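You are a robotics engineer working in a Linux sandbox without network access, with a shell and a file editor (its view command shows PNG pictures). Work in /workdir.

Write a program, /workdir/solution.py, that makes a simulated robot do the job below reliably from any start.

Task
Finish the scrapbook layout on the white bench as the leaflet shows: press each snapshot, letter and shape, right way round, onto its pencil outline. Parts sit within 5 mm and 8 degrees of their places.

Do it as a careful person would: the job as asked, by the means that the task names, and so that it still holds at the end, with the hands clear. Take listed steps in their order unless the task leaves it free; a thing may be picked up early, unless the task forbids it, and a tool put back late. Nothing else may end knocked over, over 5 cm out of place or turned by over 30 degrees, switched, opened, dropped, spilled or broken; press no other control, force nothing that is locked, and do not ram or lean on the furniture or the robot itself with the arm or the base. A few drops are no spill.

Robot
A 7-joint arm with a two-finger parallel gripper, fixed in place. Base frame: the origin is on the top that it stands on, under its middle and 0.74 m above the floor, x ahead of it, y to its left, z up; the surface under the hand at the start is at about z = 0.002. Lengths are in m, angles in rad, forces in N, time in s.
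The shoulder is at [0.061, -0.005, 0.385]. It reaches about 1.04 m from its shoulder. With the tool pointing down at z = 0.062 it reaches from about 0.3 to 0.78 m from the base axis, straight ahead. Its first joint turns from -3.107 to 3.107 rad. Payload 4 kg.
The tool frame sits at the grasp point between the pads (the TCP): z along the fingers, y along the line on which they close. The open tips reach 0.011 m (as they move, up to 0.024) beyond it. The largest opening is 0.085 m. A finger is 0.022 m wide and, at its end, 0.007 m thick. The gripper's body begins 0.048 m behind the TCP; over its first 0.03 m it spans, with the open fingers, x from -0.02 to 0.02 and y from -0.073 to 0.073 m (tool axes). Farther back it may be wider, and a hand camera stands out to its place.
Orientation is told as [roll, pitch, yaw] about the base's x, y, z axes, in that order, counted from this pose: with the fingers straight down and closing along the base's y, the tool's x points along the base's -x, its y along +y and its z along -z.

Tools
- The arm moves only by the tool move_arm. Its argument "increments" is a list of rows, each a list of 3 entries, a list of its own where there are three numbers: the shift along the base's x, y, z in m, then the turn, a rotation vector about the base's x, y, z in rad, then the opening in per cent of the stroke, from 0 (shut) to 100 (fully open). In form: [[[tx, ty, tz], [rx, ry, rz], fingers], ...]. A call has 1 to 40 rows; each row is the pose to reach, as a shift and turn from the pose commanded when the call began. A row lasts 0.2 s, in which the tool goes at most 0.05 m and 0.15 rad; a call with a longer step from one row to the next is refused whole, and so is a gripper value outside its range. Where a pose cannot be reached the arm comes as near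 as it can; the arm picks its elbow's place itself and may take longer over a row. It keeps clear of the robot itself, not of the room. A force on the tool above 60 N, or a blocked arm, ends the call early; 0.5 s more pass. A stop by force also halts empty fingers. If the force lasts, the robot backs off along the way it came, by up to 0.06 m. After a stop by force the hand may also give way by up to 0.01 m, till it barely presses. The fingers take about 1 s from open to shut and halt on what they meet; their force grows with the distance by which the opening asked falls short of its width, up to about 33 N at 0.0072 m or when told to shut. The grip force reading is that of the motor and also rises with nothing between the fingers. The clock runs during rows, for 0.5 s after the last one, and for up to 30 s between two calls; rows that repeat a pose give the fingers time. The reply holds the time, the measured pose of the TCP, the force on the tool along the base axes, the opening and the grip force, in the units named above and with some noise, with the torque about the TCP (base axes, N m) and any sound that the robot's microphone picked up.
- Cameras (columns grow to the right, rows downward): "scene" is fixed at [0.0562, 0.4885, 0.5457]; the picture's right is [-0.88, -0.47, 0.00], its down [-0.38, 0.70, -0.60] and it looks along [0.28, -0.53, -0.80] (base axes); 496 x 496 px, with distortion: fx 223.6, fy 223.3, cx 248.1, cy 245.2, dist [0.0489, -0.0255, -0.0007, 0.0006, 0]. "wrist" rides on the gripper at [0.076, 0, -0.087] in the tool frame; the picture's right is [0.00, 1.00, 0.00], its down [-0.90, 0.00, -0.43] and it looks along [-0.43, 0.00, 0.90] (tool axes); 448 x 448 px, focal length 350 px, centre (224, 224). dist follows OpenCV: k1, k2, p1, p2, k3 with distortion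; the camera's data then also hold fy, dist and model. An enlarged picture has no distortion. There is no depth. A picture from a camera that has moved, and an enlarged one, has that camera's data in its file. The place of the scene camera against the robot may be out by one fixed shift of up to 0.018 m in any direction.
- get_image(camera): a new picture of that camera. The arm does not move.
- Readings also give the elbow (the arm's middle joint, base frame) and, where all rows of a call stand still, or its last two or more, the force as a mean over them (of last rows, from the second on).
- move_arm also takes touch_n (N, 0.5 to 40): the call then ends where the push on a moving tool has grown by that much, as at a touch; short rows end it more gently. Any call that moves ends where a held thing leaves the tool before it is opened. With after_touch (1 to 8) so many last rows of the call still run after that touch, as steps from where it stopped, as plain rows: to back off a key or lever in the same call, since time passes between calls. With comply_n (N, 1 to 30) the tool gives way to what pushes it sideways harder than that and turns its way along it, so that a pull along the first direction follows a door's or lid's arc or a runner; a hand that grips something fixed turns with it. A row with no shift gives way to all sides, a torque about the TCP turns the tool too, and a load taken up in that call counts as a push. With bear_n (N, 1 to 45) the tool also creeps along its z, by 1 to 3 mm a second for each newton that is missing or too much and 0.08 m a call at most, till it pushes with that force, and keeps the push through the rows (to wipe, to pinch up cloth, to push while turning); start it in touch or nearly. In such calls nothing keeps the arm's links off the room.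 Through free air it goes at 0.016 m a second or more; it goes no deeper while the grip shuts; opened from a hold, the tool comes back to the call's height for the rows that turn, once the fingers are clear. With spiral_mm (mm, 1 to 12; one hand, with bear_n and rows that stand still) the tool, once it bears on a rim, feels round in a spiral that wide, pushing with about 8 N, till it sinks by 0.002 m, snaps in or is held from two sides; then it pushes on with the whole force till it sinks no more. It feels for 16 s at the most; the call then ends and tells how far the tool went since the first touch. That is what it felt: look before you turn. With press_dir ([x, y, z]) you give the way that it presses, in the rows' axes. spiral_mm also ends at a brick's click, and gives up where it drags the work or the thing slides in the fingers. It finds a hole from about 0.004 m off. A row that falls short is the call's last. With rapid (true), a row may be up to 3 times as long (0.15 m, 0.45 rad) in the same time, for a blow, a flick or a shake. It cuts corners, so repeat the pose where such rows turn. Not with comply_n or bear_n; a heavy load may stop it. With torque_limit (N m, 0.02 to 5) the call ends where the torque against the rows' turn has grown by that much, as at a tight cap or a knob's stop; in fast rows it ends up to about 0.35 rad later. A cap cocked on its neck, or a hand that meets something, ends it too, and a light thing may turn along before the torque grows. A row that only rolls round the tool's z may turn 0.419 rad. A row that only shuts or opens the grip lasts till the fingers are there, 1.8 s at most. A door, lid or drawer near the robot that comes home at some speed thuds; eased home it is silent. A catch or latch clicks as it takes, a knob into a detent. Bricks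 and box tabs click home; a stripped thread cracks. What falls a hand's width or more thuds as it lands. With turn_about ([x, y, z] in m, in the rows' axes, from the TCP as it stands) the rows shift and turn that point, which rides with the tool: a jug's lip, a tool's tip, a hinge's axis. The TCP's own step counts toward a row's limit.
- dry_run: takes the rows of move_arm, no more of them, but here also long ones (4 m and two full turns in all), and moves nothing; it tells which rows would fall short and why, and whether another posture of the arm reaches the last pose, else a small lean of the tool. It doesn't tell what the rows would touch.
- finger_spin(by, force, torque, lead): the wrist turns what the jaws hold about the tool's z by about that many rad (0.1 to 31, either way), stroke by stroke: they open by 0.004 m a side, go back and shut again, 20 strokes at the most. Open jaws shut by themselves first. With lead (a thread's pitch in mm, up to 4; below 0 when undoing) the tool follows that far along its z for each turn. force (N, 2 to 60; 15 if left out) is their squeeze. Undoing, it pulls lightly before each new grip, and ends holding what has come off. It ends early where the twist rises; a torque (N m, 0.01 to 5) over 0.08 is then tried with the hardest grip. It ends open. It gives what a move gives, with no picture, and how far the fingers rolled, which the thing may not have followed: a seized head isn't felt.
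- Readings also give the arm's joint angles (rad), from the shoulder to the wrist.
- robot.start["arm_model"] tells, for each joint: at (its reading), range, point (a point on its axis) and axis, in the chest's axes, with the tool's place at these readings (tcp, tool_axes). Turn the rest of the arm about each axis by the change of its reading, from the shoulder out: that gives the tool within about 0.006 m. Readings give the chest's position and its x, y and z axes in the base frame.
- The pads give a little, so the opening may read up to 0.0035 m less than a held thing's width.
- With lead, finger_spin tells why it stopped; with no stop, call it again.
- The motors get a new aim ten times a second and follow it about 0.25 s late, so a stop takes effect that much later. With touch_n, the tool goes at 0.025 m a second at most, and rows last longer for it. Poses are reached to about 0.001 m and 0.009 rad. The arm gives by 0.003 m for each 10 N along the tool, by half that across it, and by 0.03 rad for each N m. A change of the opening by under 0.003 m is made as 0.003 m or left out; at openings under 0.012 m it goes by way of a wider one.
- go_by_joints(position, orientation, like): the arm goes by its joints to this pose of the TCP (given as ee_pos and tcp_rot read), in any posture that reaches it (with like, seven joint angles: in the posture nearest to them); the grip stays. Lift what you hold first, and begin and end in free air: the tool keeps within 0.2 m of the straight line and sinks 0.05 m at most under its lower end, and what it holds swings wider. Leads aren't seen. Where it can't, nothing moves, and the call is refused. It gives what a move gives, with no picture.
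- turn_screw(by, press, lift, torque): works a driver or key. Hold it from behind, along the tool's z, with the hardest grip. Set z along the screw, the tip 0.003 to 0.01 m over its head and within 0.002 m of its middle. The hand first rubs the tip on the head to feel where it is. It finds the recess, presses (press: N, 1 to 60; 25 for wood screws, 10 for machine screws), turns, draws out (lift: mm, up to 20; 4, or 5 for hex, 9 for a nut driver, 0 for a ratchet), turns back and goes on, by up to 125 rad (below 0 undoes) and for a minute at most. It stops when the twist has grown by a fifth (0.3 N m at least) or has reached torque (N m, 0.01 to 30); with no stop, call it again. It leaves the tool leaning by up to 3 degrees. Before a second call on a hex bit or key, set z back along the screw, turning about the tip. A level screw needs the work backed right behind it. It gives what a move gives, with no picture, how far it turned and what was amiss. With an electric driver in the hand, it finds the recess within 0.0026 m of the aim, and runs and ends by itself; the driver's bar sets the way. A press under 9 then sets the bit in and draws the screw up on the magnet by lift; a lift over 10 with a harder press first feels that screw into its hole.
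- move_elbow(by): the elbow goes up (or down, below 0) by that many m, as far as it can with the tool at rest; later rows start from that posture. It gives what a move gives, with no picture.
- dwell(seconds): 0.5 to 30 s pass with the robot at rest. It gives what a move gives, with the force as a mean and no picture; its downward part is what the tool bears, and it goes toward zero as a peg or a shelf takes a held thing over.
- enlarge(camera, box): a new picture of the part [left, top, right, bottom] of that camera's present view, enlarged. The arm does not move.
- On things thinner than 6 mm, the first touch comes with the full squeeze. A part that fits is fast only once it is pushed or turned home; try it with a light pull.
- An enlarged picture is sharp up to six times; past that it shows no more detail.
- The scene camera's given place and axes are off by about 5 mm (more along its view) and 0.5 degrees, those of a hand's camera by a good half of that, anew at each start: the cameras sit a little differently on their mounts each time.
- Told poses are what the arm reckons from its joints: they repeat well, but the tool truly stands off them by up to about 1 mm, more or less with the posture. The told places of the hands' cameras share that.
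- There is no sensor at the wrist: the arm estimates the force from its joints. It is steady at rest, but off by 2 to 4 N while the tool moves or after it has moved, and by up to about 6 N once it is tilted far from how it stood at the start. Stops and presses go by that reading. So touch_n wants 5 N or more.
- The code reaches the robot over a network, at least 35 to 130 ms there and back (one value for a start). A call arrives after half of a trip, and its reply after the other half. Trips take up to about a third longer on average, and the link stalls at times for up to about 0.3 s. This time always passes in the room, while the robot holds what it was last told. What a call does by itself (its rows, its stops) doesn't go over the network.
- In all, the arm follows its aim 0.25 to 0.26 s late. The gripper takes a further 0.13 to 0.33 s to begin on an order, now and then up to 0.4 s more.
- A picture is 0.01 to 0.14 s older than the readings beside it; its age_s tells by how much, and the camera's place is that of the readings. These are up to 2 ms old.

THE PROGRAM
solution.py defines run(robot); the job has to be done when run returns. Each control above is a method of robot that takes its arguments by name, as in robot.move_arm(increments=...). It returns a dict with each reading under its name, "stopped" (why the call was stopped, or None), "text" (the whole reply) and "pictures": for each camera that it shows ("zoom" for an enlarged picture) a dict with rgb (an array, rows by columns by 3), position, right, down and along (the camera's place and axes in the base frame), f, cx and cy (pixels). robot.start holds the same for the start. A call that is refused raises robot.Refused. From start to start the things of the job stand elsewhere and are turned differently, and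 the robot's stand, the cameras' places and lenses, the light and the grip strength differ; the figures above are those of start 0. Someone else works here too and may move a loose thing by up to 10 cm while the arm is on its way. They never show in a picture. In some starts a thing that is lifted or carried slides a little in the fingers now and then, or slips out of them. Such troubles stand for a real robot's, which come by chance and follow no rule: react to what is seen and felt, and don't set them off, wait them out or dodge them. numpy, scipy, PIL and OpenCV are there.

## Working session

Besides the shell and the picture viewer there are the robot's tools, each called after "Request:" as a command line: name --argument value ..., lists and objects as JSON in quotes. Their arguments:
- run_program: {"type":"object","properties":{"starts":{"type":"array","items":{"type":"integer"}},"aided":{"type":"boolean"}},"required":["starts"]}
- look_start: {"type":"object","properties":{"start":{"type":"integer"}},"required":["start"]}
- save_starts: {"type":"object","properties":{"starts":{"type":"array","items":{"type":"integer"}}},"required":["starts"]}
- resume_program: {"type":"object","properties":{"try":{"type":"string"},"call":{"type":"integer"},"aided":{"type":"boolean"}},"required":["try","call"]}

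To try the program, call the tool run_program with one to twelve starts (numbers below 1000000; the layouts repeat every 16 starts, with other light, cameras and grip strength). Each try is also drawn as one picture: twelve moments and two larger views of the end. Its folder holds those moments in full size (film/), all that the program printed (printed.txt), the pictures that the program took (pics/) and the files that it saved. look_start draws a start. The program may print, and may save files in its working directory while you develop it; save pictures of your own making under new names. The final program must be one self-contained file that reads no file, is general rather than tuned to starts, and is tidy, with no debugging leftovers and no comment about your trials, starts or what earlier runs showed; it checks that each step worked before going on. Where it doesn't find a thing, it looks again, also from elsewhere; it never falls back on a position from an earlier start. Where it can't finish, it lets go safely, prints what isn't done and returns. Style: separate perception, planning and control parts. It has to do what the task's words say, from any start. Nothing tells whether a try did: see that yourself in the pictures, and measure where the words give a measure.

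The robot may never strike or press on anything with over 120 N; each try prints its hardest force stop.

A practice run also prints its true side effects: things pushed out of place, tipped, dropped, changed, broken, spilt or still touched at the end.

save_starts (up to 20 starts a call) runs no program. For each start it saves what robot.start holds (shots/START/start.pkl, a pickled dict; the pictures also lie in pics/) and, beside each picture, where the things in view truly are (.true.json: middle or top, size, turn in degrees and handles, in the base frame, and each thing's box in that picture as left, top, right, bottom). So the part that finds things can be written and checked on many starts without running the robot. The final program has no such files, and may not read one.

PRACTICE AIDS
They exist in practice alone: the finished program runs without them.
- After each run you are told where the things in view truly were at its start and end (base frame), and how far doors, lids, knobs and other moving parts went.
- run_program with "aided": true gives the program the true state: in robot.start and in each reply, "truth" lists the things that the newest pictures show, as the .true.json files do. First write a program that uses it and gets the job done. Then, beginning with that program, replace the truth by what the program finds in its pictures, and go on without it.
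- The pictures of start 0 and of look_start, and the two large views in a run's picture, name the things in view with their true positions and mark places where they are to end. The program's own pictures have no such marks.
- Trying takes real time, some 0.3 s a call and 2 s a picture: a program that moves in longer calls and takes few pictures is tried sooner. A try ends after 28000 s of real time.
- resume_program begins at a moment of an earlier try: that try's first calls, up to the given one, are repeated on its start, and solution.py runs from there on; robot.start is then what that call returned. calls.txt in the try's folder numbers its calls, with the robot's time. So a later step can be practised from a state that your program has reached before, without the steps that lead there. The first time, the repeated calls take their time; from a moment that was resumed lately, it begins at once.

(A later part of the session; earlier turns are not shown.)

Request:
run_program --starts '[6,10,11,13,14]' --aided true

```text
start 6: the program ran to its end; ended at 1332 s after 924 calls; force stops 0; side effects: none; picture: runs/020_start6/film.png
truly, at the start (base frame, m): foam sticker c middle [0.318, 0.411, 0.014], turned -90.0 degrees; foam sticker r middle [0.396, 0.477, 0.014], turned -90.0 degrees; foam sticker o middle [0.24, 0.345, 0.014], turned -90.0 degrees; foam sticker p middle [0.318, 0.477, 0.014], turned -90.0 degrees; foam sticker f middle [0.24, 0.477, 0.014], turned -90.0 degrees; foam sticker u middle [0.396, 0.411, 0.014], turned -90.0 degrees; foam sticker n middle [0.318, 0.345, 0.014], turned -90.0 degrees; teal framed snapshot middle [0.39, -0.162, 0.014], turned -90.0 degrees; pink framed snapshot middle [0.27, -0.115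, 0.014], turned -90.0 degrees; green framed snapshot middle [0.27, -0.21, 0.014], turned -90.0 degrees; red foam heart middle [0.237, 0.411, 0.014], turned -90.0 degrees; blue foam flower middle [0.396, 0.345, 0.015], turned -90.0 degrees; scrapbook layout leaflet middle [0.58, 0.135, 0.133], turned -90.0 degrees; pencil marked layout sheet middle [0.31, 0.12, 0.004], turned -90.0 degrees
truly, at the end (base frame, m): foam sticker c middle [0.417, 0.226, 0.008], turned -90.0 degrees; foam sticker r middle [0.417, 0.187, 0.008], turned -91.0 degrees; foam sticker o middle [0.416, 0.148, 0.008], turned -91.0 degrees; foam sticker p middle [0.417, 0.11, 0.008], turned -91.0 degrees; foam sticker f middle [0.204, 0.092, 0.008], turned -90.0 degrees; foam sticker u middle [0.204, 0.053, 0.008], turned -90.0 degrees; foam sticker n middle [0.204, 0.012, 0.008], turned -90.0 degrees; teal framed snapshot middle [0.311, 0.208, 0.007], turned -90.0 degrees; pink framed snapshot middle [0.31, 0.12, 0.007], turned -90.0 degrees; green framed snapshot middle [0.311, 0.031, 0.007], turned -89.0 degrees; red foam heart middle [0.414, 0.021, 0.007], turned -90.0 degrees; blue foam flower middle [0.204, 0.209, 0.008], turned -90.0 degrees; pencil marked layout sheet middle [0.31, 0.12, 0.004], turned -90.0 degrees; scrapbook layout leaflet middle [0.58, 0.135, 0.133], turned -90.0 degrees
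DROP green snapshot 18 [200.   1.]
While laying the green snapshot: dropped for the test
DROP pink snapshot 25 [47. -6.]
While laying the pink snapshot: dropped for the test
DROP teal snapshot 26 [-26.  13.]
While laying the teal snapshot: dropped for the test
DROP letter P 20 [-129.   70.]
While laying the letter P: dropped for the test
DROP letter O 16 [-126.   18.]
While laying the letter O: dropped for the test
DROP letter R 2 [-352.   85.]
While laying the letter R: dropped for the test
DROP letter C 26 [-138.   90.]
While laying the letter C: dropped for the test
While laying the letter C: it slipped out of the fingers
DROP letter N 3 [-208.   -1.]
While laying the letter N: dropped for the test
DROP letter U 9 [-200.   34.]
While laying the letter U: dropped for the test
DROP letter F 9 [-262.  -80.]
While laying the letter F: dropped for the test
DROP flower 26 [-112.  -75.]
While laying the flower: dropped for the test
DROP heart 9 [-187.  -19.]
While laying the heart: dropped for the test
All parts are pressed onto their outlines.
real 1698 cpu 98 calls 924

start 10: the program ran to its end; ended at 1635 s after 1564 calls; force stops 0; side effects: none; picture: runs/020_start10/film.png
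truly, at the start (base frame, m): foam sticker c middle [0.318, 0.461, 0.014], turned -90.0 degrees; foam sticker r middle [0.396, 0.527, 0.014], turned -90.0 degrees; foam sticker o middle [0.24, 0.395, 0.014], turned -90.0 degrees; foam sticker p middle [0.318, 0.527, 0.014], turned -90.0 degrees; foam sticker f middle [0.24, 0.527, 0.014], turned -90.0 degrees; foam sticker u middle [0.396, 0.461, 0.014], turned -90.0 degrees; foam sticker n middle [0.318, 0.395, 0.014], turned -90.0 degrees; teal framed snapshot middle [0.39, -0.112, 0.014], turned -90.0 degrees; pink framed snapshot middle [0.27, -0.065, 0.014], turned -90.0 degrees; green framed snapshot middle [0.27, -0.16, 0.014], turned -90.0 degrees; red foam heart middle [0.237, 0.461, 0.014], turned -90.0 degrees; blue foam flower middle [0.396, 0.395, 0.015], turned -90.0 degrees; scrapbook layout leaflet middle [0.579, 0.17, 0.133], turned -90.0 degrees; pencil marked layout sheet middle [0.31, 0.17, 0.004], turned -90.0 degrees
truly, at the end (base frame, m): foam sticker c middle [0.318, 0.461, 0.014], turned -90.0 degrees; foam sticker r middle [0.396, 0.527, 0.014], turned -90.0 degrees; foam sticker o middle [0.24, 0.395, 0.014], turned -90.0 degrees; foam sticker p middle [0.318, 0.527, 0.014], turned -90.0 degrees; foam sticker f middle [0.24, 0.527, 0.014], turned -90.0 degrees; foam sticker u middle [0.396, 0.461, 0.014], turned -90.0 degrees; foam sticker n middle [0.318, 0.395, 0.014], turned -90.0 degrees; teal framed snapshot middle [0.39, -0.112, 0.014], turned -90.0 degrees; pink framed snapshot middle [0.255, -0.017, 0.006], turned -90.0 degrees; green framed snapshot middle [0.309, 0.083, 0.007], turned -91.0 degrees; red foam heart middle [0.237, 0.461, 0.014], turned -90.0 degrees;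 blue foam flower middle [0.396, 0.395, 0.015], turned -90.0 degrees; pencil marked layout sheet middle [0.31, 0.17, 0.004], turned -90.0 degrees; scrapbook layout leaflet middle [0.579, 0.17, 0.133], turned -90.0 degrees
DROP green snapshot 8 [277.  -3.]
While laying the green snapshot: dropped for the test
DROP pink snapshot 7 [188. -29.]
While laying the pink snapshot: dropped for the test
While laying the pink snapshot: the fingers met something beside it
While laying the pink snapshot: the fingers met something beside it
While laying the pink snapshot: the fingers met something beside it
While laying the pink snapshot: the fingers met something beside it
While laying the pink snapshot: the fingers met something beside it
While laying the pink snapshot: the fingers met something beside it
While laying the pink snapshot: the fingers met something beside it
Giving up: laying the pink snapshot failed
Not done: pink snapshot, teal snapshot, letter P, letter O, letter R, letter C, letter N, letter U, letter F, flower, heart
real 2536 cpu 603 calls 1564

start 11: the program ran to its end; ended at 1243 s after 1269 calls; force stops 0; side effects: none; picture: runs/020_start11/film.png
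truly, at the start (base frame, m): foam sticker c middle [0.318, 0.411, 0.014], turned -90.0 degrees; foam sticker r middle [0.396, 0.477, 0.014], turned -90.0 degrees; foam sticker o middle [0.24, 0.345, 0.014], turned -90.0 degrees; foam sticker p middle [0.318, 0.477, 0.014], turned -90.0 degrees; foam sticker f middle [0.24, 0.477, 0.014], turned -90.0 degrees; foam sticker u middle [0.396, 0.411, 0.014], turned -90.0 degrees; foam sticker n middle [0.318, 0.345, 0.014], turned -90.0 degrees; teal framed snapshot middle [0.39, -0.162, 0.014], turned -90.0 degrees; pink framed snapshot middle [0.27, -0.115, 0.014], turned -90.0 degrees; green framed snapshot middle [0.27, -0.21, 0.014], turned -90.0 degrees; red foam heart middle [0.237, 0.411, 0.014], turned -90.0 degrees; blue foam flower middle [0.396, 0.345, 0.015], turned -90.0 degrees; scrapbook layout leaflet middle [0.579, 0.12, 0.133], turned -90.0 degrees; pencil marked layout sheet middle [0.31, 0.12, 0.004], turned -90.0 degrees
truly, at the end (base frame, m): foam sticker c middle [0.318, 0.411, 0.014], turned -90.0 degrees; foam sticker r middle [0.396, 0.477, 0.014], turned -90.0 degrees; foam sticker o middle [0.24, 0.345, 0.014], turned -90.0 degrees; foam sticker p middle [0.318, 0.477, 0.014], turned -90.0 degrees; foam sticker f middle [0.24, 0.477, 0.014], turned -90.0 degrees; foam sticker u middle [0.396, 0.411, 0.014], turned -90.0 degrees; foam sticker n middle [0.318, 0.345, 0.014], turned -90.0 degrees; teal framed snapshot middle [0.382, -0.125, 0.011], turned -91.0 degrees; pink framed snapshot middle [0.31, 0.12, 0.007], turned -90.0 degrees; green framed snapshot middle [0.31, 0.032, 0.007], turned -90.0 degrees; red foam heart middle [0.237, 0.411, 0.014], turned -90.0 degrees; blue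 foam flower middle [0.396, 0.345, 0.015], turned -90.0 degrees; pencil marked layout sheet middle [0.31, 0.12, 0.004], turned -90.0 degrees; scrapbook layout leaflet middle [0.579, 0.12, 0.133], turned -90.0 degrees
DROP green snapshot 24 [149.   3.]
While laying the green snapshot: dropped for the test
DROP pink snapshot 15 [125. -19.]
While laying the pink snapshot: dropped for the test
DROP teal snapshot 4 [245.  73.]
While laying the teal snapshot: dropped for the test
While laying the teal snapshot: the fingers met something beside it
While laying the teal snapshot: the fingers met something beside it
While laying the teal snapshot: the fingers met something beside it
While laying the teal snapshot: the fingers met something beside it
While laying the teal snapshot: it slipped out of the fingers
While laying the teal snapshot: it slipped out of the fingers
While laying the teal snapshot: the fingers met something beside it
Giving up: laying the teal snapshot failed
Not done: teal snapshot, letter P, letter O, letter R, letter C, letter N, letter U, letter F, flower, heart
real 2085 cpu 469 calls 1269

start 13: the program ran to its end; ended at 1479 s after 998 calls; force stops 0; side effects: sp c is still touched; picture: runs/020_start13/film.png
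truly, at the start (base frame, m): foam sticker c middle [0.318, 0.411, 0.014], turned -90.0 degrees; foam sticker r middle [0.396, 0.477, 0.014], turned -90.0 degrees; foam sticker o middle [0.24, 0.345, 0.014], turned -90.0 degrees; foam sticker p middle [0.318, 0.477, 0.014], turned -90.0 degrees; foam sticker f middle [0.24, 0.477, 0.014], turned -90.0 degrees; foam sticker u middle [0.396, 0.411, 0.014], turned -90.0 degrees; foam sticker n middle [0.318, 0.345, 0.014], turned -90.0 degrees; teal framed snapshot middle [0.39, -0.162, 0.014], turned -90.0 degrees; pink framed snapshot middle [0.27, -0.115, 0.014], turned -90.0 degrees; green framed snapshot middle [0.27, -0.21, 0.014], turned -90.0 degrees; red foam heart middle [0.237, 0.411, 0.014], turned -90.0 degrees; blue foam flower middle [0.396, 0.345, 0.015], turned -90.0 degrees; pencil marked layout sheet middle [0.31, 0.12, 0.004], turned -90.0 degrees
truly, at the end (base frame, m): foam sticker c middle [0.305, 0.069, 0.258], turned -77.0 degrees; foam sticker r middle [0.418, 0.19, 0.008], turned -91.0 degrees; foam sticker o middle [0.418, 0.15, 0.008], turned -92.0 degrees; foam sticker p middle [0.418, 0.111, 0.008], turned -91.0 degrees; foam sticker f middle [0.24, 0.477, 0.014], turned -90.0 degrees; foam sticker u middle [0.396, 0.411, 0.014], turned -90.0 degrees; foam sticker n middle [0.318, 0.345, 0.014], turned -90.0 degrees; teal framed snapshot middle [0.311, 0.208, 0.007], turned -90.0 degrees; pink framed snapshot middle [0.311, 0.121, 0.007], turned -90.0 degrees; green framed snapshot middle [0.309, 0.033, 0.007], turned -90.0 degrees; red foam heart middle [0.237, 0.411, 0.014], turned -90.0 degrees; blue foam flower middle [0.396, 0.345, 0.015], turned -90.0 degrees; pencil marked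 layout sheet middle [0.311, 0.12, 0.004], turned -90.0 degrees; scrapbook layout leaflet middle [0.579, 0.12, 0.133], turned -90.0 degrees
DROP green snapshot 27 [120.  -4.]
While laying the green snapshot: dropped for the test
DROP pink snapshot 15 [125. -19.]
While laying the pink snapshot: dropped for the test
DROP teal snapshot 28 [-51.   8.]
While laying the teal snapshot: dropped for the test
DROP letter P 27 [-43.  93.]
While laying the letter P: dropped for the test
DROP letter O 10 [-166.  -18.]
While laying the letter O: dropped for the test
DROP letter R 12 [-256.   93.]
While laying the letter R: dropped for the test
DROP letter C 22 [-163.   77.]
While laying the letter C: the letter C is not to be seen
While laying the letter C: the letter C is not to be seen
While laying the letter C: the letter C is not to be seen
While laying the letter C: the letter C is not to be seen
While laying the letter C: the letter C is not to be seen
While laying the letter C: the letter C is not to be seen
While laying the letter C: the letter C is not to be seen
While laying the letter C: the letter C is not to be seen
Giving up: laying the letter C failed
Not done: letter C, letter N, letter U, letter F, flower, heart
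real 1964 cpu 172 calls 998

start 14: the program ran to its end; ended at 1507 s after 1534 calls; force stops 0; side effects: none; picture: runs/020_start14/film.png
truly, at the start (base frame, m): foam sticker c middle [0.318, 0.411, 0.014], turned -90.0 degrees; foam sticker r middle [0.396, 0.477, 0.014], turned -90.0 degrees; foam sticker o middle [0.24, 0.345, 0.014], turned -90.0 degrees; foam sticker p middle [0.318, 0.477, 0.014], turned -90.0 degrees; foam sticker f middle [0.24, 0.477, 0.014], turned -90.0 degrees; foam sticker u middle [0.396, 0.411, 0.014], turned -90.0 degrees; foam sticker n middle [0.318, 0.345, 0.014], turned -90.0 degrees; teal framed snapshot middle [0.39, -0.162, 0.014], turned -90.0 degrees; pink framed snapshot middle [0.27, -0.115, 0.014], turned -90.0 degrees; green framed snapshot middle [0.27, -0.21, 0.014], turned -90.0 degrees; red foam heart middle [0.237, 0.411, 0.014], turned -90.0 degrees; blue foam flower middle [0.396, 0.345, 0.015], turned -90.0 degrees; scrapbook layout leaflet middle [0.579, 0.12, 0.133], turned -90.0 degrees; pencil marked layout sheet middle [0.31, 0.12, 0.004], turned -90.0 degrees
truly, at the end (base frame, m): foam sticker c middle [0.318, 0.411, 0.014], turned -90.0 degrees; foam sticker r middle [0.396, 0.477, 0.014], turned -90.0 degrees; foam sticker o middle [0.24, 0.345, 0.014], turned -90.0 degrees; foam sticker p middle [0.318, 0.477, 0.014], turned -90.0 degrees; foam sticker f middle [0.24, 0.477, 0.014], turned -90.0 degrees; foam sticker u middle [0.396, 0.411, 0.014], turned -90.0 degrees; foam sticker n middle [0.318, 0.345, 0.014], turned -90.0 degrees; teal framed snapshot middle [0.39, -0.162, 0.014], turned -90.0 degrees; pink framed snapshot middle [0.276, -0.075,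 0.01], turned -89.0 degrees; green framed snapshot middle [0.31, 0.033, 0.007], turned -90.0 degrees; red foam heart middle [0.237, 0.411, 0.014], turned -90.0 degrees; blue foam flower middle [0.396, 0.345, 0.015], turned -90.0 degrees; pencil marked layout sheet middle [0.31, 0.12, 0.004], turned -90.0 degrees; scrapbook layout leaflet middle [0.579, 0.12, 0.133], turned -90.0 degrees
DROP green snapshot 22 [166.   3.]
While laying the green snapshot: dropped for the test
DROP pink snapshot 6 [196. -31.]
While laying the pink snapshot: dropped for the test
While laying the pink snapshot: the fingers met something beside it
While laying the pink snapshot: the fingers met something beside it
While laying the pink snapshot: the fingers met something beside it
While laying the pink snapshot: the fingers met something beside it
While laying the pink snapshot: the fingers met something beside it
While laying the pink snapshot: the fingers met something beside it
While laying the pink snapshot: the fingers met something beside it
Giving up: laying the pink snapshot failed
Not done: pink snapshot, teal snapshot, letter P, letter O, letter R, letter C, letter N, letter U, letter F, flower, heart
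real 2380 cpu 601 calls 1534
```

```bash
cd /workdir; f(){ sed -E 's/ +T$//; s/, /,/g; s/ +/ /g; s/ q \[.*el [0-9.]+//' | cut -c1-150; }; r=runs/020_start10; n=$(grep -n "^DROP pink" $r/log.txt | cut -d: -f1); sed -n "$((n+1)),$((n+42))p" $r/log.txt | grep -v " pic \|J0" | f; echo; r=runs/020_start13; n=$(grep -n "^DROP letter C" $r/log.txt | cut -d: -f1); sed -n "$((n-6)),$((n+12))p" $r/log.txt | f
```

```text
 #137 t215.9 n3 [0.2806,-0.0176,0.0516] [0.0,-0.201,3.136] F [0.2,-3.5,-0.3] w 0.0641 0.0
 #138 t217.0 n2 [0.2813,-0.0182,0.0545] [0.0,-0.201,3.136] F [0.2,-2.6,-2.5] w 0.0641 0.1
 #139 t219.2 n3 [0.2813,-0.0182,0.0544] [0.0,-0.201,3.136] F [0.2,-2.7,-2.5] w 0.0 22.2
 #140 t221.2 n3 [0.2814,-0.0182,0.0544] [0.0,-0.201,3.136] F [0.1,-2.7,-2.4] w 0.0427 0.1
> survey 
 #141 t222.4 n3 [0.2808,-0.0182,0.069] [0.0,-0.201,3.136] F [-0.1,-2.5,-2.9] w 0.0427 0.1
 #143 t227.3 n2 [0.2715,-0.0176,0.2906] [-0.002,0.199,3.084] F [0.0,-2.1,-1.5] w 0.0847 0.1
 sight6 pink snapshot [ 0.2773 -0.0174 0.0104 4.7065 0.0017 -0.0127] like 0.87 share 1.00 dguess [-1.1 0.3 -3.5 -0.2] err [ 0.3 0.6 1.4 -0.3] tilt 0
 #147 t233.8 n2 [0.2642,0.0543,0.2774] [0.004,-0.096,-1.4] F [-0.4,-4.2,-1.4] w 0.0847 0.0
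 sight6 pink snapshot [ 0.2771 -0.0169 0.0096 4.7062 -0.0057 0.0011] like 0.89 share 1.00 dguess [-0.2 0.5 -0.8 -0. ] err [ 0.1 1.1 0.6 -0.4] tilt 0
 triang pink snapshot [ 0.2771 -0.0173 0.0087 4.7065 -0.0107 0.0015] tiltdeg 0.6 err [ 0.1 0.7 -0.3 -0.3] tilt 0
 #151 t239.1 n2 [0.2617,-0.051,0.2835] [-0.002,0.302,-1.998] F [-0.2,-1.8,-2.1] w 0.0852 0.1
 sight6 green snapshot [0.3093 0.0825 0.0112 4.692 0.0095 0.0032] like 0.94 share 1.00 dguess [-0.3 -0.2 2.3 0. ] err [ 0.3 -0.5 1.2 -0.2] tilt 0
 #155 t245.4 n2 [0.3168,0.0986,0.2865] [-0.001,0.1,-2.002] F [-0.2,-3.2,0.5] w 0.0847 0.1
 sight6 green snapshot [ 0.3094 0.083 0.0112 4.6925 -0.0107 -0.0052] like 0.93 share 1.00 dguess [0.1 0.5 0. 0. ] err [ 0.4 0. 1.2 -0.1] tilt 0
 triang green snapshot [0.3094 0.0828 0.0104 4.6914 0.0025 0.0006] tiltdeg 0.1 err [ 0.4 -0.2 0.4 -0.2] tilt 0
While laying the pink snapshot: dropped for the test
> let_go
 #158 t247.4 n3 [0.3169,0.0986,0.2866] [-0.001,0.1,-2.002] F [-0.2,-3.2,0.5] w 0.0847 0.1
> lay pink snapshot
> push pink snapshot
 #160 t253.1 n2 [0.3299,-0.0194,0.0596] [-0.002,0.194,-1.576] F [-1.4,-2.7,0.3] w 0.0 13.6
 #161 t254.3 n3 [0.3299,-0.0194,0.0596] [-0.002,0.194,-1.576] F [-1.3,-2.7,0.3] w 0.0 31.2
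 #162 t257.1 n11T [0.3303,-0.0197,0.0298] [-0.002,0.194,-1.576] F [-1.7,-2.6,0.2] w 0.0 31.5
 #163 t259.8 n10T [0.3013,-0.0197,0.0296] [-0.002,0.194,-1.576] F [1.2,-2.4,-1.6] w 0.0 31.4
 #164 t260.8 n2 [0.3032,-0.0193,0.0298] [-0.002,0.194,-1.576] F [0.2,-2.6,-1.5] w 0.0 31.1
 #165 t262.2 n4 [0.3031,-0.0193,0.055] [-0.002,0.192,-1.576] F [0.0,-2.0,-2.7] w 0.0 31.4
> survey 
 #166 t263.4 n3 [0.3031,-0.0188,0.0682] [-0.002,0.192,-1.576] F [-0.5,-2.1,-2.0] w 0.0 31.1

 #496 t784.9 n3 [0.3184,0.4108,0.0311] [-0.003,0.003,-1.562] F [-0.5,0.0,2.2] w 0.0359 3.6
 #497 t786.2 n3 [0.3184,0.4108,0.0311] [-0.003,0.003,-1.562] F [-0.5,0.1,2.0] w 0.0359 3.9
> carry letter C grip 90 twist -6.28 lean 0.0 tip -2.0 
 #498 t787.6 n4 [0.3183,0.4109,0.0534] [-0.003,0.005,-1.562] F [-0.9,-0.2,0.4] w 0.0359 3.9
 #499 t789.8 n7 [0.387,0.2823,0.0525] [0.004,0.0,-1.569] F [-0.5,0.2,0.5] w 0.0359 3.6
 #500 t791.1 n3 [0.3874,0.2824,0.0529] [0.004,0.0,-1.569] F [0.0,0.1,1.1] w 0.044 0.1
DROP letter C 22 [-163. 77.]
 #501 t792.3 n3 [0.3874,0.2824,0.0529] [0.004,0.0,-1.569] F [-0.3,0.2,0.8] w 0.0435 0.1
 #502 t793.5 n3 [0.3848,0.2833,0.055] [-0.009,0.0,-1.567] F [-6.0,-0.4,6.2] w 0.0051 26.2
 #503 t794.8 n3 [0.3859,0.2832,0.055] [-0.005,0.0,-1.567] F [-3.8,-0.7,5.8] w 0.0049 42.4
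 #504 t796.0 n3 [0.3865,0.2833,0.0552] [-0.002,0.002,-1.569] F [-3.0,-0.6,5.5] w 0.0049 42.0
 #505 t798.4 n3 [0.3871,0.2826,0.0531] [0.002,0.0,-1.569] F [-1.1,-0.8,1.0] w 0.0429 0.1
> survey 
 #506 t799.7 n3 [0.3873,0.2827,0.0661] [0.002,0.001,-1.569] F [-1.0,0.1,-0.9] w 0.0429 0.0
 #507 t802.3 J0.03 [0.386,0.2456,0.288] [0.002,0.296,-1.597] F [-0.5,-0.2,-0.2] w 0.0429 0.0
 #508 t803.9 n2 [0.3866,0.2446,0.2883] [-0.002,0.307,-1.606] F [-0.6,0.5,0.2] w 0.0853 0.1
 #509 pic get_image
 #510 pic enlarge
 sight6 letter C [ 0.4186 0.1505 0.0114 4.7009 0.0697 -0.0406] like 0.81 share 0.80 dguess [ 0.6 -0.1 -2.6 -1. ] err [ -7.4 -79.5 -278.6 -85.7] tilt 9
```

```bash
cd /workdir && ls && wc -l src/* && cat build.sh && cat src/a_shapes.py
```

```text
build.sh
dev
old
pics
runs
shots
solution.py
src
start0
v
  269 src/a_shapes.py
  232 src/b_perception.py
  409 src/c_planning.py
  162 src/d_control.py
  458 src/e_job.py
 1530 total
#!/bin/sh
cd /workdir
cat src/a_shapes.py src/b_perception.py src/c_planning.py src/d_control.py src/e_job.py > solution.py
[ "$1" = dev ] && cat dev/log.py >> solution.py
python3 -m py_compile solution.py && rm -rf __pycache__ && wc -l solution.py
"""Finish the scrapbook layout: lay and press each part onto its pencil outline.

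The file has five parts: what the things look like, perception, planning, control, and the job.
Lengths are in m and angles in rad, except where a drawing is given in mm.

A flat thing's pose is [x, y, z, yaw, tilt_x, tilt_y]: the middle of its face, the direction of its
u axis (to the right as one reads it; v is up), and a tilt about the base's x and y axes.
The hand's pose is [x, y, z, yaw, lean]: the TCP, a turn about the vertical, and a lean about the
closing axis that raises the camera's side.
"""
import contextlib
import itertools
from collections import namedtuple
from dataclasses import dataclass, field, replace

import cv2
import numpy as np
from scipy.ndimage import gaussian_filter1d, map_coordinates
from scipy.optimize import least_squares
from scipy.spatial.transform import Rotation

MM = 0.001
TURN = 2 * np.pi


class Setback(Exception):
    """A step did not work; the message says what was seen or felt."""


class Obstacle(Setback):
    """The hand met something that was not known to be there."""


class OutOfReach(Setback):
    """The arm came only near a pose."""


def wrapped(angle, period=TURN):
    return (angle + period / 2) % period - period / 2


def turned(points, angle):
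    c, s = np.cos(angle), np.sin(angle)
    return np.asarray(points, float) @ np.array([[c, s], [-s, c]])


def level_pose(point, yaw):
    return np.array([*point[:3], yaw, 0.0, 0.0])


def axes_of(pose):
    """A flat thing's u axis, v axis and normal, as columns."""
    return cv2.Rodrigues(np.append(pose[4:], 0.0))[0] @ cv2.Rodrigues(np.array([0.0, 0.0, pose[3]]))[0]


def to_base(pose, points):
    """Points (u, v) on a flat thing, as (x, y, z) in the base frame."""
    return np.asarray(points) @ axes_of(pose)[:, :2].T + pose[:3]


def to_local(pose, points):
    """Points in the base frame, as (u, v) on a flat thing seen from above."""
    return turned(np.asarray(points)[..., :2] - pose[:2], -pose[3])


def raised(pose, height):
    result = np.array(pose, float)
    result[2] += height
    return result


# ======================================================================================
# What the things look like
# ======================================================================================

def polygon(text):
    return MM * np.array([point.split(",") for point in text.split()], float)


def box(left, bottom, right, top):
    return MM * np.array([[left, bottom], [right, bottom], [right, top], [left, top]], float)


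def oval(width, height):
    angles = np.linspace(0, TURN, 40, endpoint=False)
    return MM / 2 * np.column_stack([width * np.cos(angles), height * np.sin(angles)])


def petals(radius):
    """Six round petals of this radius (mm), one of them pointing up."""
    angles = np.linspace(0, TURN, 96, endpoint=False)
    aside = wrapped(angles - TURN / 4, TURN / 6)
    reach = 14.5 * np.cos(aside) + np.sqrt(radius ** 2 - (14.5 * np.sin(aside)) ** 2)
    return MM * reach[:, None] * np.column_stack([np.cos(angles), np.sin(angles)])


def mirrored(right_half):
    return np.vstack([right_half, right_half[-2:0:-1] * [-1, 1]])


def hull(points, margin):
    """The convex hull of the points, grown by a margin (mm)."""
    cloud = (points[:, None] + oval(2 * margin, 2 * margin)).reshape(-1, 2) / MM
    ring = cv2.approxPolyDP(cv2.convexHull(cloud.astype(np.float32)), 0.1, True)
    return MM * ring[:, 0].astype(float)


def border_points(rings, spacing):
    """Points along the borders of an area (its outer ring, then its holes), and normals out of it."""
    points, normals = [], []
    for index, ring in enumerate(rings):
        anticlockwise = cv2.contourArea((ring / MM).astype(np.float32), oriented=True) > 0
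        sign = 1 if anticlockwise == (index == 0) else -1
        for start, side in zip(ring, np.roll(ring, -1, axis=0) - ring):
            length = np.linalg.norm(side)
            count = max(1, round(length / spacing))
            points += [start + side * (k + 0.5) / count for k in range(count)]
            normals += [sign * np.array([side[1], -side[0]]) / length] * count
    return np.array(points), np.array(normals)


# A tint turns a colour picture into a grey one in which the wanted colour is bright.
def tint(red, green, blue):
    return lambda rgb: rgb @ np.array([red, green, blue], np.float32)


def whiteness(rgb):
    return rgb.min(axis=-1)


YELLOW, RED, BLUE, GREEN = tint(0.5, 0.5, -1), tint(1, -1, 0), tint(-1, 0, 1), tint(0, 1, -1)
LIGHT, DARK = tint(0.5, 0.4, 0.1), tint(-0.5, -0.4, -0.1)

# Within `region`, the area `bright` stands out in the tint.  Both are lists of rings.
Patch = namedtuple("Patch", "tint bright region")
# Places where the tint drops along the normal or, for a drawn line, peaks.
Edges = namedtuple("Edges", "tint points normals is_line")
# The fingers close through `centre`, along the direction `angle`, on this width.
Grip = namedtuple("Grip", "angle centre width penalty")


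@dataclass(eq=False)
class Figure:
    """A flat thing as the cameras see it."""
    name: str
    patches: list
    edges: list
    symmetry: int = 1

    @property
    def radius(self):
        return max(np.linalg.norm(ring, axis=1).max() for p in self.patches for ring in p.region)


@dataclass(eq=False)
class Part(Figure):
    place: np.ndarray = None      # the middle of its pencil outline on the sheet
    outline: np.ndarray = None    # that outline, about its middle
    rim: np.ndarray = None        # the part's own footprint
    thickness: float = 0.007
    squeeze: float = 0.005        # by how much the fingers are told to close beyond its width
    hardest_grip: float = 9.0     # N; foam that takes more at that squeeze is jammed between the pads
    grips: list = field(default_factory=list)


def squashed(part, grip, width):
    """A part as it looks when the fingers have squeezed it to a width."""
    along = turned([1, 0], grip.angle)
    scale = np.eye(2) - max(1 - width / grip.width, 0) * np.outer(along, along)
    patches = [Patch(p.tint, *([ring @ scale for ring in rings] for rings in (p.bright, p.region)))
               for p in part.patches]
    return replace(part, patches=patches, edges=[e._replace(points=e.points @ scale) for e in part.edges])


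def edges_of(colour, rings, spacing=1.2 * MM, is_line=False):
    return Edges(colour, *border_points(rings, spacing), is_line)


def grip(degrees, u, v, width, penalty=0.0):
    return Grip(np.radians(degrees), MM * np.array([u, v]), MM * width, penalty)


def snapshot(name, colour, u):
    """A photo with a white border, wide at the bottom, in a coloured frame."""
    frame, border, photo = box(-28, -41, 28, 41), box(-23, -35, 23, 35), box(-21.5, -26.2, 21.5, 33.5)
    patches = [Patch(colour, [frame, border], [frame, photo]), Patch(whiteness, [border, photo], [frame])]
    return Part(f"{name} snapshot", patches, [edges_of(whiteness, [border], 2 * MM)],
                place=MM * np.array([u, 0]), outline=box(-29, -42, 29, 42), rim=frame, thickness=0.006,
                squeeze=0.0035, hardest_grip=np.inf,
                grips=[grip(0, 0, 0, 56), grip(0, 0, 18, 56, 0.5), grip(0, 0, -18, 56, 0.5)])


def letter(name, place, grip_u, grip_v, *glyph, symmetry=1):
    """A yellow glyph on a dark foam base.  Taken by its top and bottom, it fits between neighbours."""
    base = hull(glyph[0], 2)
    width = np.ptp(base[:, 0]) / MM
    return Part(f"letter {name}", [Patch(YELLOW, list(glyph), [base])], [edges_of(YELLOW, glyph)], symmetry,
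                place=MM * np.array(place), outline=hull(glyph[0], 3), rim=base,
                grips=[grip(90, grip_u, 0, 40), grip(0, 0, grip_v, width, 1.0)])


def shape(name, colour, place, rings, outline, grips, symmetry=1):
    return Part(name, [Patch(colour, rings, [hull(rings[0], 3)])], [edges_of(colour, rings[:1])], symmetry,
                place=MM * np.array(place), outline=outline, rim=rings[0], thickness=0.0065, grips=grips)


SNAPSHOTS = [snapshot("green", GREEN, 88), snapshot("pink", RED, 0), snapshot("teal", BLUE, -88)]

TITLE = [
    letter("P", (11.4, 106.7), -5, 6,
           polygon("-13.4,18 -13.4,9.2 -10.4,9.2 -10.4,-9.2 -13.4,-9.2 -13.4,-18 1.5,-18 1.5,-9.2 -1.1,-9.2 "
                   "-1.1,-5.9 5.7,-5.1 8.1,-4.1 10.6,-2.1 12.1,0.2 13.3,4.1 13.5,7.8 12.7,11.1 9.7,15.1 "
                   "5,17.6 2.3,18"),
           polygon("-1.1,9.1 1.6,9 3.3,7.9 3.8,5.5 2.9,3.9 0.8,3.1 -1.1,3.1")),
    letter("O", (-28.3, 106.7), 0, 0, oval(29, 36), oval(11.8, 17.2), symmetry=2),
    letter("R", (-68.3, 106.7), -4, -5,
           polygon("-14.4,18 -14.4,9.2 -11.5,9.2 -11.5,-9.2 -14.4,-9.2 -14.4,-18 0.1,-18 0.1,-9.2 -2.4,-9.2 "
                   "-2.4,-4.8 0.5,-5.1 1.8,-6.5 3.7,-18 14.4,-18 14.4,-8.8 11.7,-8.8 10.6,-3.8 9.4,-1.5 "
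                   "12.2,2.6 12.9,6.1 12.4,10.7 10.6,14.2 8.1,16.4 4.3,17.9"),
           polygon("-2.4,9.1 0.8,9.1 2.5,8.5 3.4,7.2 3.1,5.1 1,4 -2.4,4")),
    letter("C", (-108.3, 106.7), 0.5, -1,
           polygon("-0.4,18 -3.5,17.3 -6.3,16 -10.8,11.9 -12.4,9.2 -13.8,5.5 -14.5,-1.4 -12.9,-8 -11.1,-11.5 "
                   "-9.3,-13.7 -6.6,-15.8 -4,-17.1 -1.2,-17.8 1.7,-18 6.3,-16.8 9.9,-14.4 13,-10.4 14.4,-6.1 "
                   "6.2,-3.5 4.8,-6.2 2.8,-8 0,-8.5 -1.7,-8 -3.9,-5.9 -5.2,-3 -5.6,0.6 -4.9,4 -2.8,7.2 "
                   "-1.4,8.2 0.6,8.6 3.5,7.8 6,4.9 13.4,4.9 13.4,14.8 8.5,14.8 4.8,17.3")),
]

SUBTITLE = [
    letter("N", (108.3, -106.7), 0, 10,
           polygon("-14.4,18 -14.4,9.2 -12.2,9.2 -12.2,-9.2 -14.4,-9.2 -14.4,-18 -2.2,-18 -2.2,-9.2 -4.4,-9.2 "
                   "-4.4,-0.4 4.7,-18 12.3,-18 12.3,9.2 14.4,9.2 14.4,18 2.2,18 2.2,9.2 4.4,9.2 4.4,0.4 -4.7,18")),
    letter("U", (68.3, -106.7), 0, 12,
           polygon("-14.4,18 -14.4,9.2 -11.9,9.2 -11.8,-5.3 -11,-8.9 -9.6,-12.1 -6.7,-15.6 -3.2,-17.5 0.7,-18 "
                   "5.5,-16.6 9.4,-13 11.6,-7.7 12.2,-3.7 12.2,9.2 14.4,9.2 14.4,18 0.9,18 0.9,9.2 3.8,9.2 "
                   "3.9,-3.5 3,-7.2 1.8,-8.1 -0.4,-8.3 -2.4,-7.1 -3.4,-3.8 -3.4,9.2 -0.9,9.2 -0.9,18")),
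    letter("F", (28.4, -106.7), -4, 9,
           polygon("-12.4,18 -12.4,8.5 -9.5,8.5 -9.5,-9.2 -12.4,-9.2 -12.4,-18 2.4,-18 2.4,-9.2 -0.6,-9.2 "
                   "-0.6,-4.9 5.4,-4.9 5.4,4 12.4,4 12.4,18"),
           box(-0.6, 4.5, 3.6, 8.4)),
]

SHAPES = [
    shape("flower", BLUE, (-89.6, -106.7), [petals(7.5), oval(12, 12)], petals(8.2),
          [grip(0, 0, 0, 40), grip(60, 0, 0, 40, 0.4), grip(120, 0, 0, 40, 0.4)], symmetry=6),
    shape("heart", RED, (99.4, 104.3),
          [mirrored(polygon("0,-15.3 2.3,-12.8 4.1,-11.2 13.6,-4.4 17.8,-0.7 19.6,1.2 21.3,4.1 21.9,7.1 21.3,9.9 "
                            "20,12 16.7,14.1 13.6,15.1 10.1,15.3 6.7,14.7 4.2,13.7 1.7,12 0,10.2"))],
          mirrored(polygon("0,-16.1 2.4,-13.9 6.3,-10.5 14.2,-4.9 17.6,-2 19.9,0.4 21.7,3.2 22.7,7 22.1,9.9 "
                           "20.2,12.8 17.5,14.6 13.9,15.8 9.6,15.9 6,15.3 3.4,14 0,11.5")),
          [grip(0, 0, 7, 44), grip(90, 0, 0, 30.6, 0.6)]),
]

STEPS = [SNAPSHOTS, TITLE, SUBTITLE, SHAPES]    # steps 2 to 5 of the leaflet; step 1 is the sheet
PARTS = [part for step in STEPS for part in step]
LETTERS = TITLE + SUBTITLE


def layout_sheet():
    """Dark paper with a light band across it and a white card, on a teal mat."""
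    paper, band, card = box(-152.4, -152.4, 152.4, 152.4), box(-152.4, -66, 152.4, 66), box(-56.6, -129, -0.6, -85)
    with_mat = box(-180, -152.4, 180, 152.4)
    patches = [Patch(LIGHT, [band, card], [with_mat]), Patch(RED, [paper], [with_mat])]
    edges = [edges_of(LIGHT, [band], 6 * MM), edges_of(LIGHT, [card], 3 * MM)]
    edges += [edges_of(DARK if part in SNAPSHOTS else LIGHT, [part.outline + part.place], 4 * MM, is_line=True)
              for part in PARTS]
    return Figure("layout sheet", patches, edges)


SHEET = layout_sheet()
```

```bash
cd /workdir && cat src/b_perception.py
```

```text
# ======================================================================================
# Perception
# ======================================================================================

Sighting = namedtuple("Sighting", "pose likeness edge_share")
Trace = namedtuple("Trace", "view points normals pixels tried")

# The entries of a pose that a fit may change: the thing slides where it rests, lies level at some height, or is loose.
SLIDING, LEVEL, LOOSE = [0, 1, 3], [0, 1, 2, 3], [0, 1, 2, 3, 4, 5]
POSE_UNITS = np.diag([MM, MM, MM, 0.02, 0.02, 0.02])


def camera_axes(picture):
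    return Rotation.from_matrix(np.column_stack([picture["right"], picture["down"], picture["along"]])).as_matrix()


class View:
    """A picture with its camera, which sits at `mount` (a shift and a turn) from the point `anchor`."""

    def __init__(self, picture, anchor, mount=np.zeros(6)):
        self.rgb = picture["rgb"].astype(np.float32)
        self.told_axes = camera_axes(picture)
        self.anchor = np.array(anchor, float)
        self.focal = np.array([picture["f"], picture.get("fy", picture["f"])])
        self.middle = np.array([picture["cx"], picture["cy"]]) - 0.5
        self.radial = picture.get("dist", (0, 0))[:2]
        self.set_mount(mount)

    def set_mount(self, mount):
        self.position = self.anchor + self.told_axes @ mount[:3]
        self.axes = self.told_axes @ Rotation.from_rotvec(mount[3:]).as_matrix()

    def project(self, points):
        """The pixels (column, row) of points; those far out of view land off the picture."""
        local = (points - self.position) @ self.axes
        plane = local[..., :2] / np.maximum(local[..., 2:], MM)
        square = np.minimum((plane ** 2).sum(axis=-1, keepdims=True), 2.5)
        plane = plane * (1 + self.radial[0] * square + self.radial[1] * square ** 2)
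        return np.clip(plane * self.focal + self.middle, -1e4, 1e4)

    def on_face(self, pixels, pose):
        """Where the rays of pixels meet a flat thing, as (u, v) on it; for pictures without distortion."""
        axes = axes_of(pose)
        origin = (self.position - pose[:3]) @ axes
        rays = np.column_stack([(pixels - self.middle) / self.focal, np.ones(len(pixels))]) @ self.axes.T @ axes
        return origin[:2] - origin[2] * rays[:, :2] / rays[:, 2:]

    def holds(self, pixels):
        return ((pixels >= 1) & (pixels <= np.array(self.rgb.shape[1::-1]) - 2)).all(axis=-1)

    def pixel_size(self, point):
        return np.linalg.norm(point[:3] - self.position) / self.focal[0]

    def from_above(self, pose, half, cell):
        """The plane round a pose as if seen from straight above, and which cells the picture covers."""
        ticks = cell * np.arange(-round(half / cell), round(half / cell) + 1)
        pixels = self.project(to_base(pose, np.dstack(np.meshgrid(ticks, ticks)))).astype(np.float32)
        smooth = cv2.GaussianBlur(self.rgb, (0, 0), max(0.4, 0.4 * cell / self.pixel_size(pose)))
        return cv2.remap(smooth, pixels, None, cv2.INTER_LINEAR, borderMode=cv2.BORDER_REPLICATE), self.holds(pixels)


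def stencil(rings, angle, half, cell):
    """An area, turned by an angle, drawn on the grid of `View.from_above`."""
    fine, size = 4, 2 * round(half / cell) + 1
    canvas = np.zeros((fine * size, fine * size), np.uint8)
    rings = [np.round(16 * (fine * (turned(ring, angle) / cell + size / 2) - 0.5)).astype(np.int32) for ring in rings]
    cv2.fillPoly(canvas, rings, 255, shift=4)
    return cv2.resize(canvas, (size, size), interpolation=cv2.INTER_AREA).astype(np.float32) / 255


def correlation(grey, patch, angle, half, cell):
    """How well a patch matches a tinted plan at each cell.  Faint matches count for less."""
    weight = stencil(patch.region, angle, half, cell)
    weight /= weight.sum()
    pattern = cv2.GaussianBlur(stencil(patch.bright, angle, half, cell), (0, 0), 0.7)
    pattern -= (weight * pattern).sum()
    pattern /= np.sqrt((weight * pattern ** 2).sum())
    spread = cv2.filter2D(grey * grey, -1, weight) - cv2.filter2D(grey, -1, weight) ** 2
    return cv2.filter2D(grey, -1, weight * pattern) / np.sqrt(np.maximum(spread, 0) + 8.0 ** 2)


def search(view, figure, centre, span, cell, count=3):
    """The likeliest poses of a figure within `span` of a point, as (score, pose), the best first."""
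    radius = figure.radius
    frame = level_pose(centre, 0.0)
    plan, covered = view.from_above(frame, span + radius, cell)
    greys = [patch.tint(plan) for patch in figure.patches]
    period = TURN / figure.symmetry
    steps = 2 * int(np.ceil(period * radius / (5 * max(cell, MM))))
    best, best_angle = np.full(covered.shape, -1.0), np.zeros(covered.shape)
    for angle in period * np.arange(steps) / steps:
        score = np.mean([correlation(grey, patch, angle, radius, cell)
                         for grey, patch in zip(greys, figure.patches)], axis=0)
        best_angle[score > best] = angle
        best = np.maximum(best, score)
    rows, columns = cell * (np.indices(best.shape) - len(best) // 2)
    best[~covered | (np.maximum(abs(rows), abs(columns)) > span)] = -1
    found = []
    for _ in range(count):
        peak = np.unravel_index(best.argmax(), best.shape)
        found.append((best[peak], level_pose(frame[:3] + [columns[peak], rows[peak], 0], best_angle[peak])))
        best[np.hypot(rows - rows[peak], columns - columns[peak]) < radius / 2] = -1
    return found


def likeness(view, figure, pose, cell):
    """How well the picture matches a figure at just this pose; 1 is perfect."""
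    plan, _ = view.from_above(pose, figure.radius, cell)
    middle = len(plan) // 2
    return np.mean([correlation(patch.tint(plan), patch, 0.0, figure.radius, cell)[middle, middle]
                    for patch in figure.patches])


def trace(view, edges, pose, reach):
    """Look across each edge of a model, within `reach`, for where the picture has it."""
    blur = max(view.pixel_size(pose), reach / 8)
    step = blur / 2
    offsets = step * np.arange(-np.ceil(reach / step) - 4, np.ceil(reach / step) + 5)
    pixels = view.project(to_base(pose, edges.points[:, None] + offsets[:, None] * edges.normals[:, None]))
    tried = view.holds(pixels).all(axis=1)
    grey = cv2.GaussianBlur(edges.tint(view.rgb), (0, 0), 0.7)
    profiles = map_coordinates(grey, [pixels[..., 1], pixels[..., 0]], order=1, mode="nearest")
    response = -gaussian_filter1d(profiles, 2.0, axis=1, order=2 if edges.is_line else 1, mode="nearest")
    index = (response * (1 - 0.5 * (offsets / reach) ** 2) * (abs(offsets) <= reach))[:, 1:-1].argmax(axis=1) + 1
    before, peak, after = (response[np.arange(len(index)), index + k] for k in (-1, 0, 1))
    found = tried & (peak >= np.maximum(before, after) * 0.97) & (peak > max(0.3, 0.2 * np.percentile(peak, 75)))
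    shift = offsets[index] + step * np.clip((after - before) / (2 * (2 * peak - before - after) + 1e-6), -1, 1)
    seen = view.project(to_base(pose, edges.points + shift[:, None] * edges.normals))
    return Trace(view, edges.points[found], edges.normals[found], seen[found], tried.sum())


def traces_of(view, figure, pose, reach):
    return [trace(view, edges, pose, reach) for edges in figure.edges]


def misfit(traces, pose):
    """How far each traced edge lies from the model's, along its normal."""
    return np.concatenate([((t.view.on_face(t.pixels, pose) - t.points) * t.normals).sum(axis=1) for t in traces])


def edge_share(traces, pose, tolerance):
    return (abs(misfit(traces, pose)) < tolerance).sum() / max(1, sum(t.tried for t in traces))


def solve(traces, guess, free, tolerance):
    """The pose near a guess at which the model's edges lie on the traced ones."""
    def residuals(steps):
        return np.append(misfit(traces, guess + steps @ POSE_UNITS[free]) / tolerance, 0.1 * steps)
    return guess + least_squares(residuals, np.zeros(len(free)), loss="cauchy", ftol=1e-5).x @ POSE_UNITS[free]


def fit(view, figure, pose, reaches, free):
    """Refine a pose until the figure's edges lie on the picture's; also the share of them that do."""
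    for reach in reaches:
        traces = traces_of(view, figure, pose, reach)
        if sum(len(t.points) for t in traces) < 12:
            return pose, 0.0
        pose = solve(traces, pose, free, reach / 5)
    return pose, edge_share(traces, pose, max(0.5 * MM, view.pixel_size(pose)))


def best_sighting(view, part, guess, span, free):
    """The best fit of a part near a guess.  Of poses that look the same, it is the one nearest the guess."""
    _, rough = search(view, part, guess, span, part.radius / 25, count=1)[0]
    sightings = []
    for flip in (0, np.pi) if part.symmetry == 1 else (0,):
        start = np.array([*rough[:3], rough[3] + flip, *guess[4:]])
        pose, share = fit(view, part, start, (3 * MM, 1.5 * MM, 0.8 * MM), free)
        pose[3] = guess[3] + wrapped(pose[3] - guess[3], TURN / part.symmetry)
        sightings.append(Sighting(pose, likeness(view, part, pose, 0.5 * MM), share))
    return max(sightings, key=lambda s: s.likeness + 0.005 * np.cos(s.pose[3] - guess[3]))


def measure_part(view, part, guess, span, free):
    """The part's exact pose near a guess, or None if it is not there."""
    seen = best_sighting(view, part, guess, span, free)
    if seen.likeness < 0.7 or seen.likeness + seen.edge_share < 1.3 or abs(seen.pose[2] - guess[2]) > 0.04:
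        return None
    if part in LETTERS and seen.likeness < 0.92:
        rivals = (best_sighting(view, other, seen.pose, 5 * MM, free) for other in LETTERS if other is not part)
        if any(rival.likeness > seen.likeness for rival in rivals):
            return None
    return seen.pose


def triangulate(part, glimpses):
    """A part's pose with its true height and tilt, from pairs of a view and the pose that it suggests."""
    traces = [t for view, pose in glimpses for t in traces_of(view, part, pose, MM)]
    _, first = glimpses[0]
    return solve(traces, solve(traces, level_pose(first, first[3]), LEVEL, 3 * MM), LOOSE, 0.4 * MM)


def fit_sheet(view, guess, free):
    return fit(view, SHEET, guess, (10 * MM, 4 * MM, 2 * MM), free)


def measure_sheet(view, guess, span):
    """The sheet's pose near a guess, or None if its band and outlines are not to be seen there."""
    _, rough = search(view, SHEET, guess, span, 4 * MM, count=1)[0]
    fits = [fit_sheet(view, level_pose(rough, rough[3] + flip), LEVEL) for flip in (0, np.pi)]
    pose, share = max(fits, key=lambda result: result[1])
    return pose if share > 0.5 else None


def calibrate(views, guesses, height, mount):
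    """The pose of the sheet, which lies at a known height, and the hand camera's true mount, from several views.

    Also the largest share of its edges that a picture then fails to show in their places.
    The edges of one picture all share the error of the arm, so together they count as a dozen measurements.
    """
    groups = []
    for view, guess in zip(views, guesses):
        own, _ = fit_sheet(view, guess, LOOSE)
        traces = traces_of(view, SHEET, own, 1.5 * MM)
        sound = abs(misfit(traces, own)) < 0.7 * MM
        groups.append((traces, sound * np.sqrt(12 / max(sound.sum(), 12)) / (0.4 * MM)))
    doubt = np.array([0.02, 0.02, 0.1] + [3 * MM, 3 * MM, 8 * MM] + [0.005] * 3)

    def unpack(steps):
        x, y, yaw, *new_mount = np.append(guesses[0][SLIDING], mount) + steps * doubt
        for view in views:
            view.set_mount(new_mount)
        return level_pose([x, y, height], yaw), np.array(new_mount)

    def residuals(steps):
        sheet, _ = unpack(steps)
        return np.concatenate([steps] + [misfit(traces, sheet) * weights for traces, weights in groups])

    sheet, mount = unpack(least_squares(residuals, np.zeros(len(doubt))).x)
    return sheet, mount, max(1 - edge_share(traces, sheet, 1.5 * MM) for traces, _ in groups)
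```

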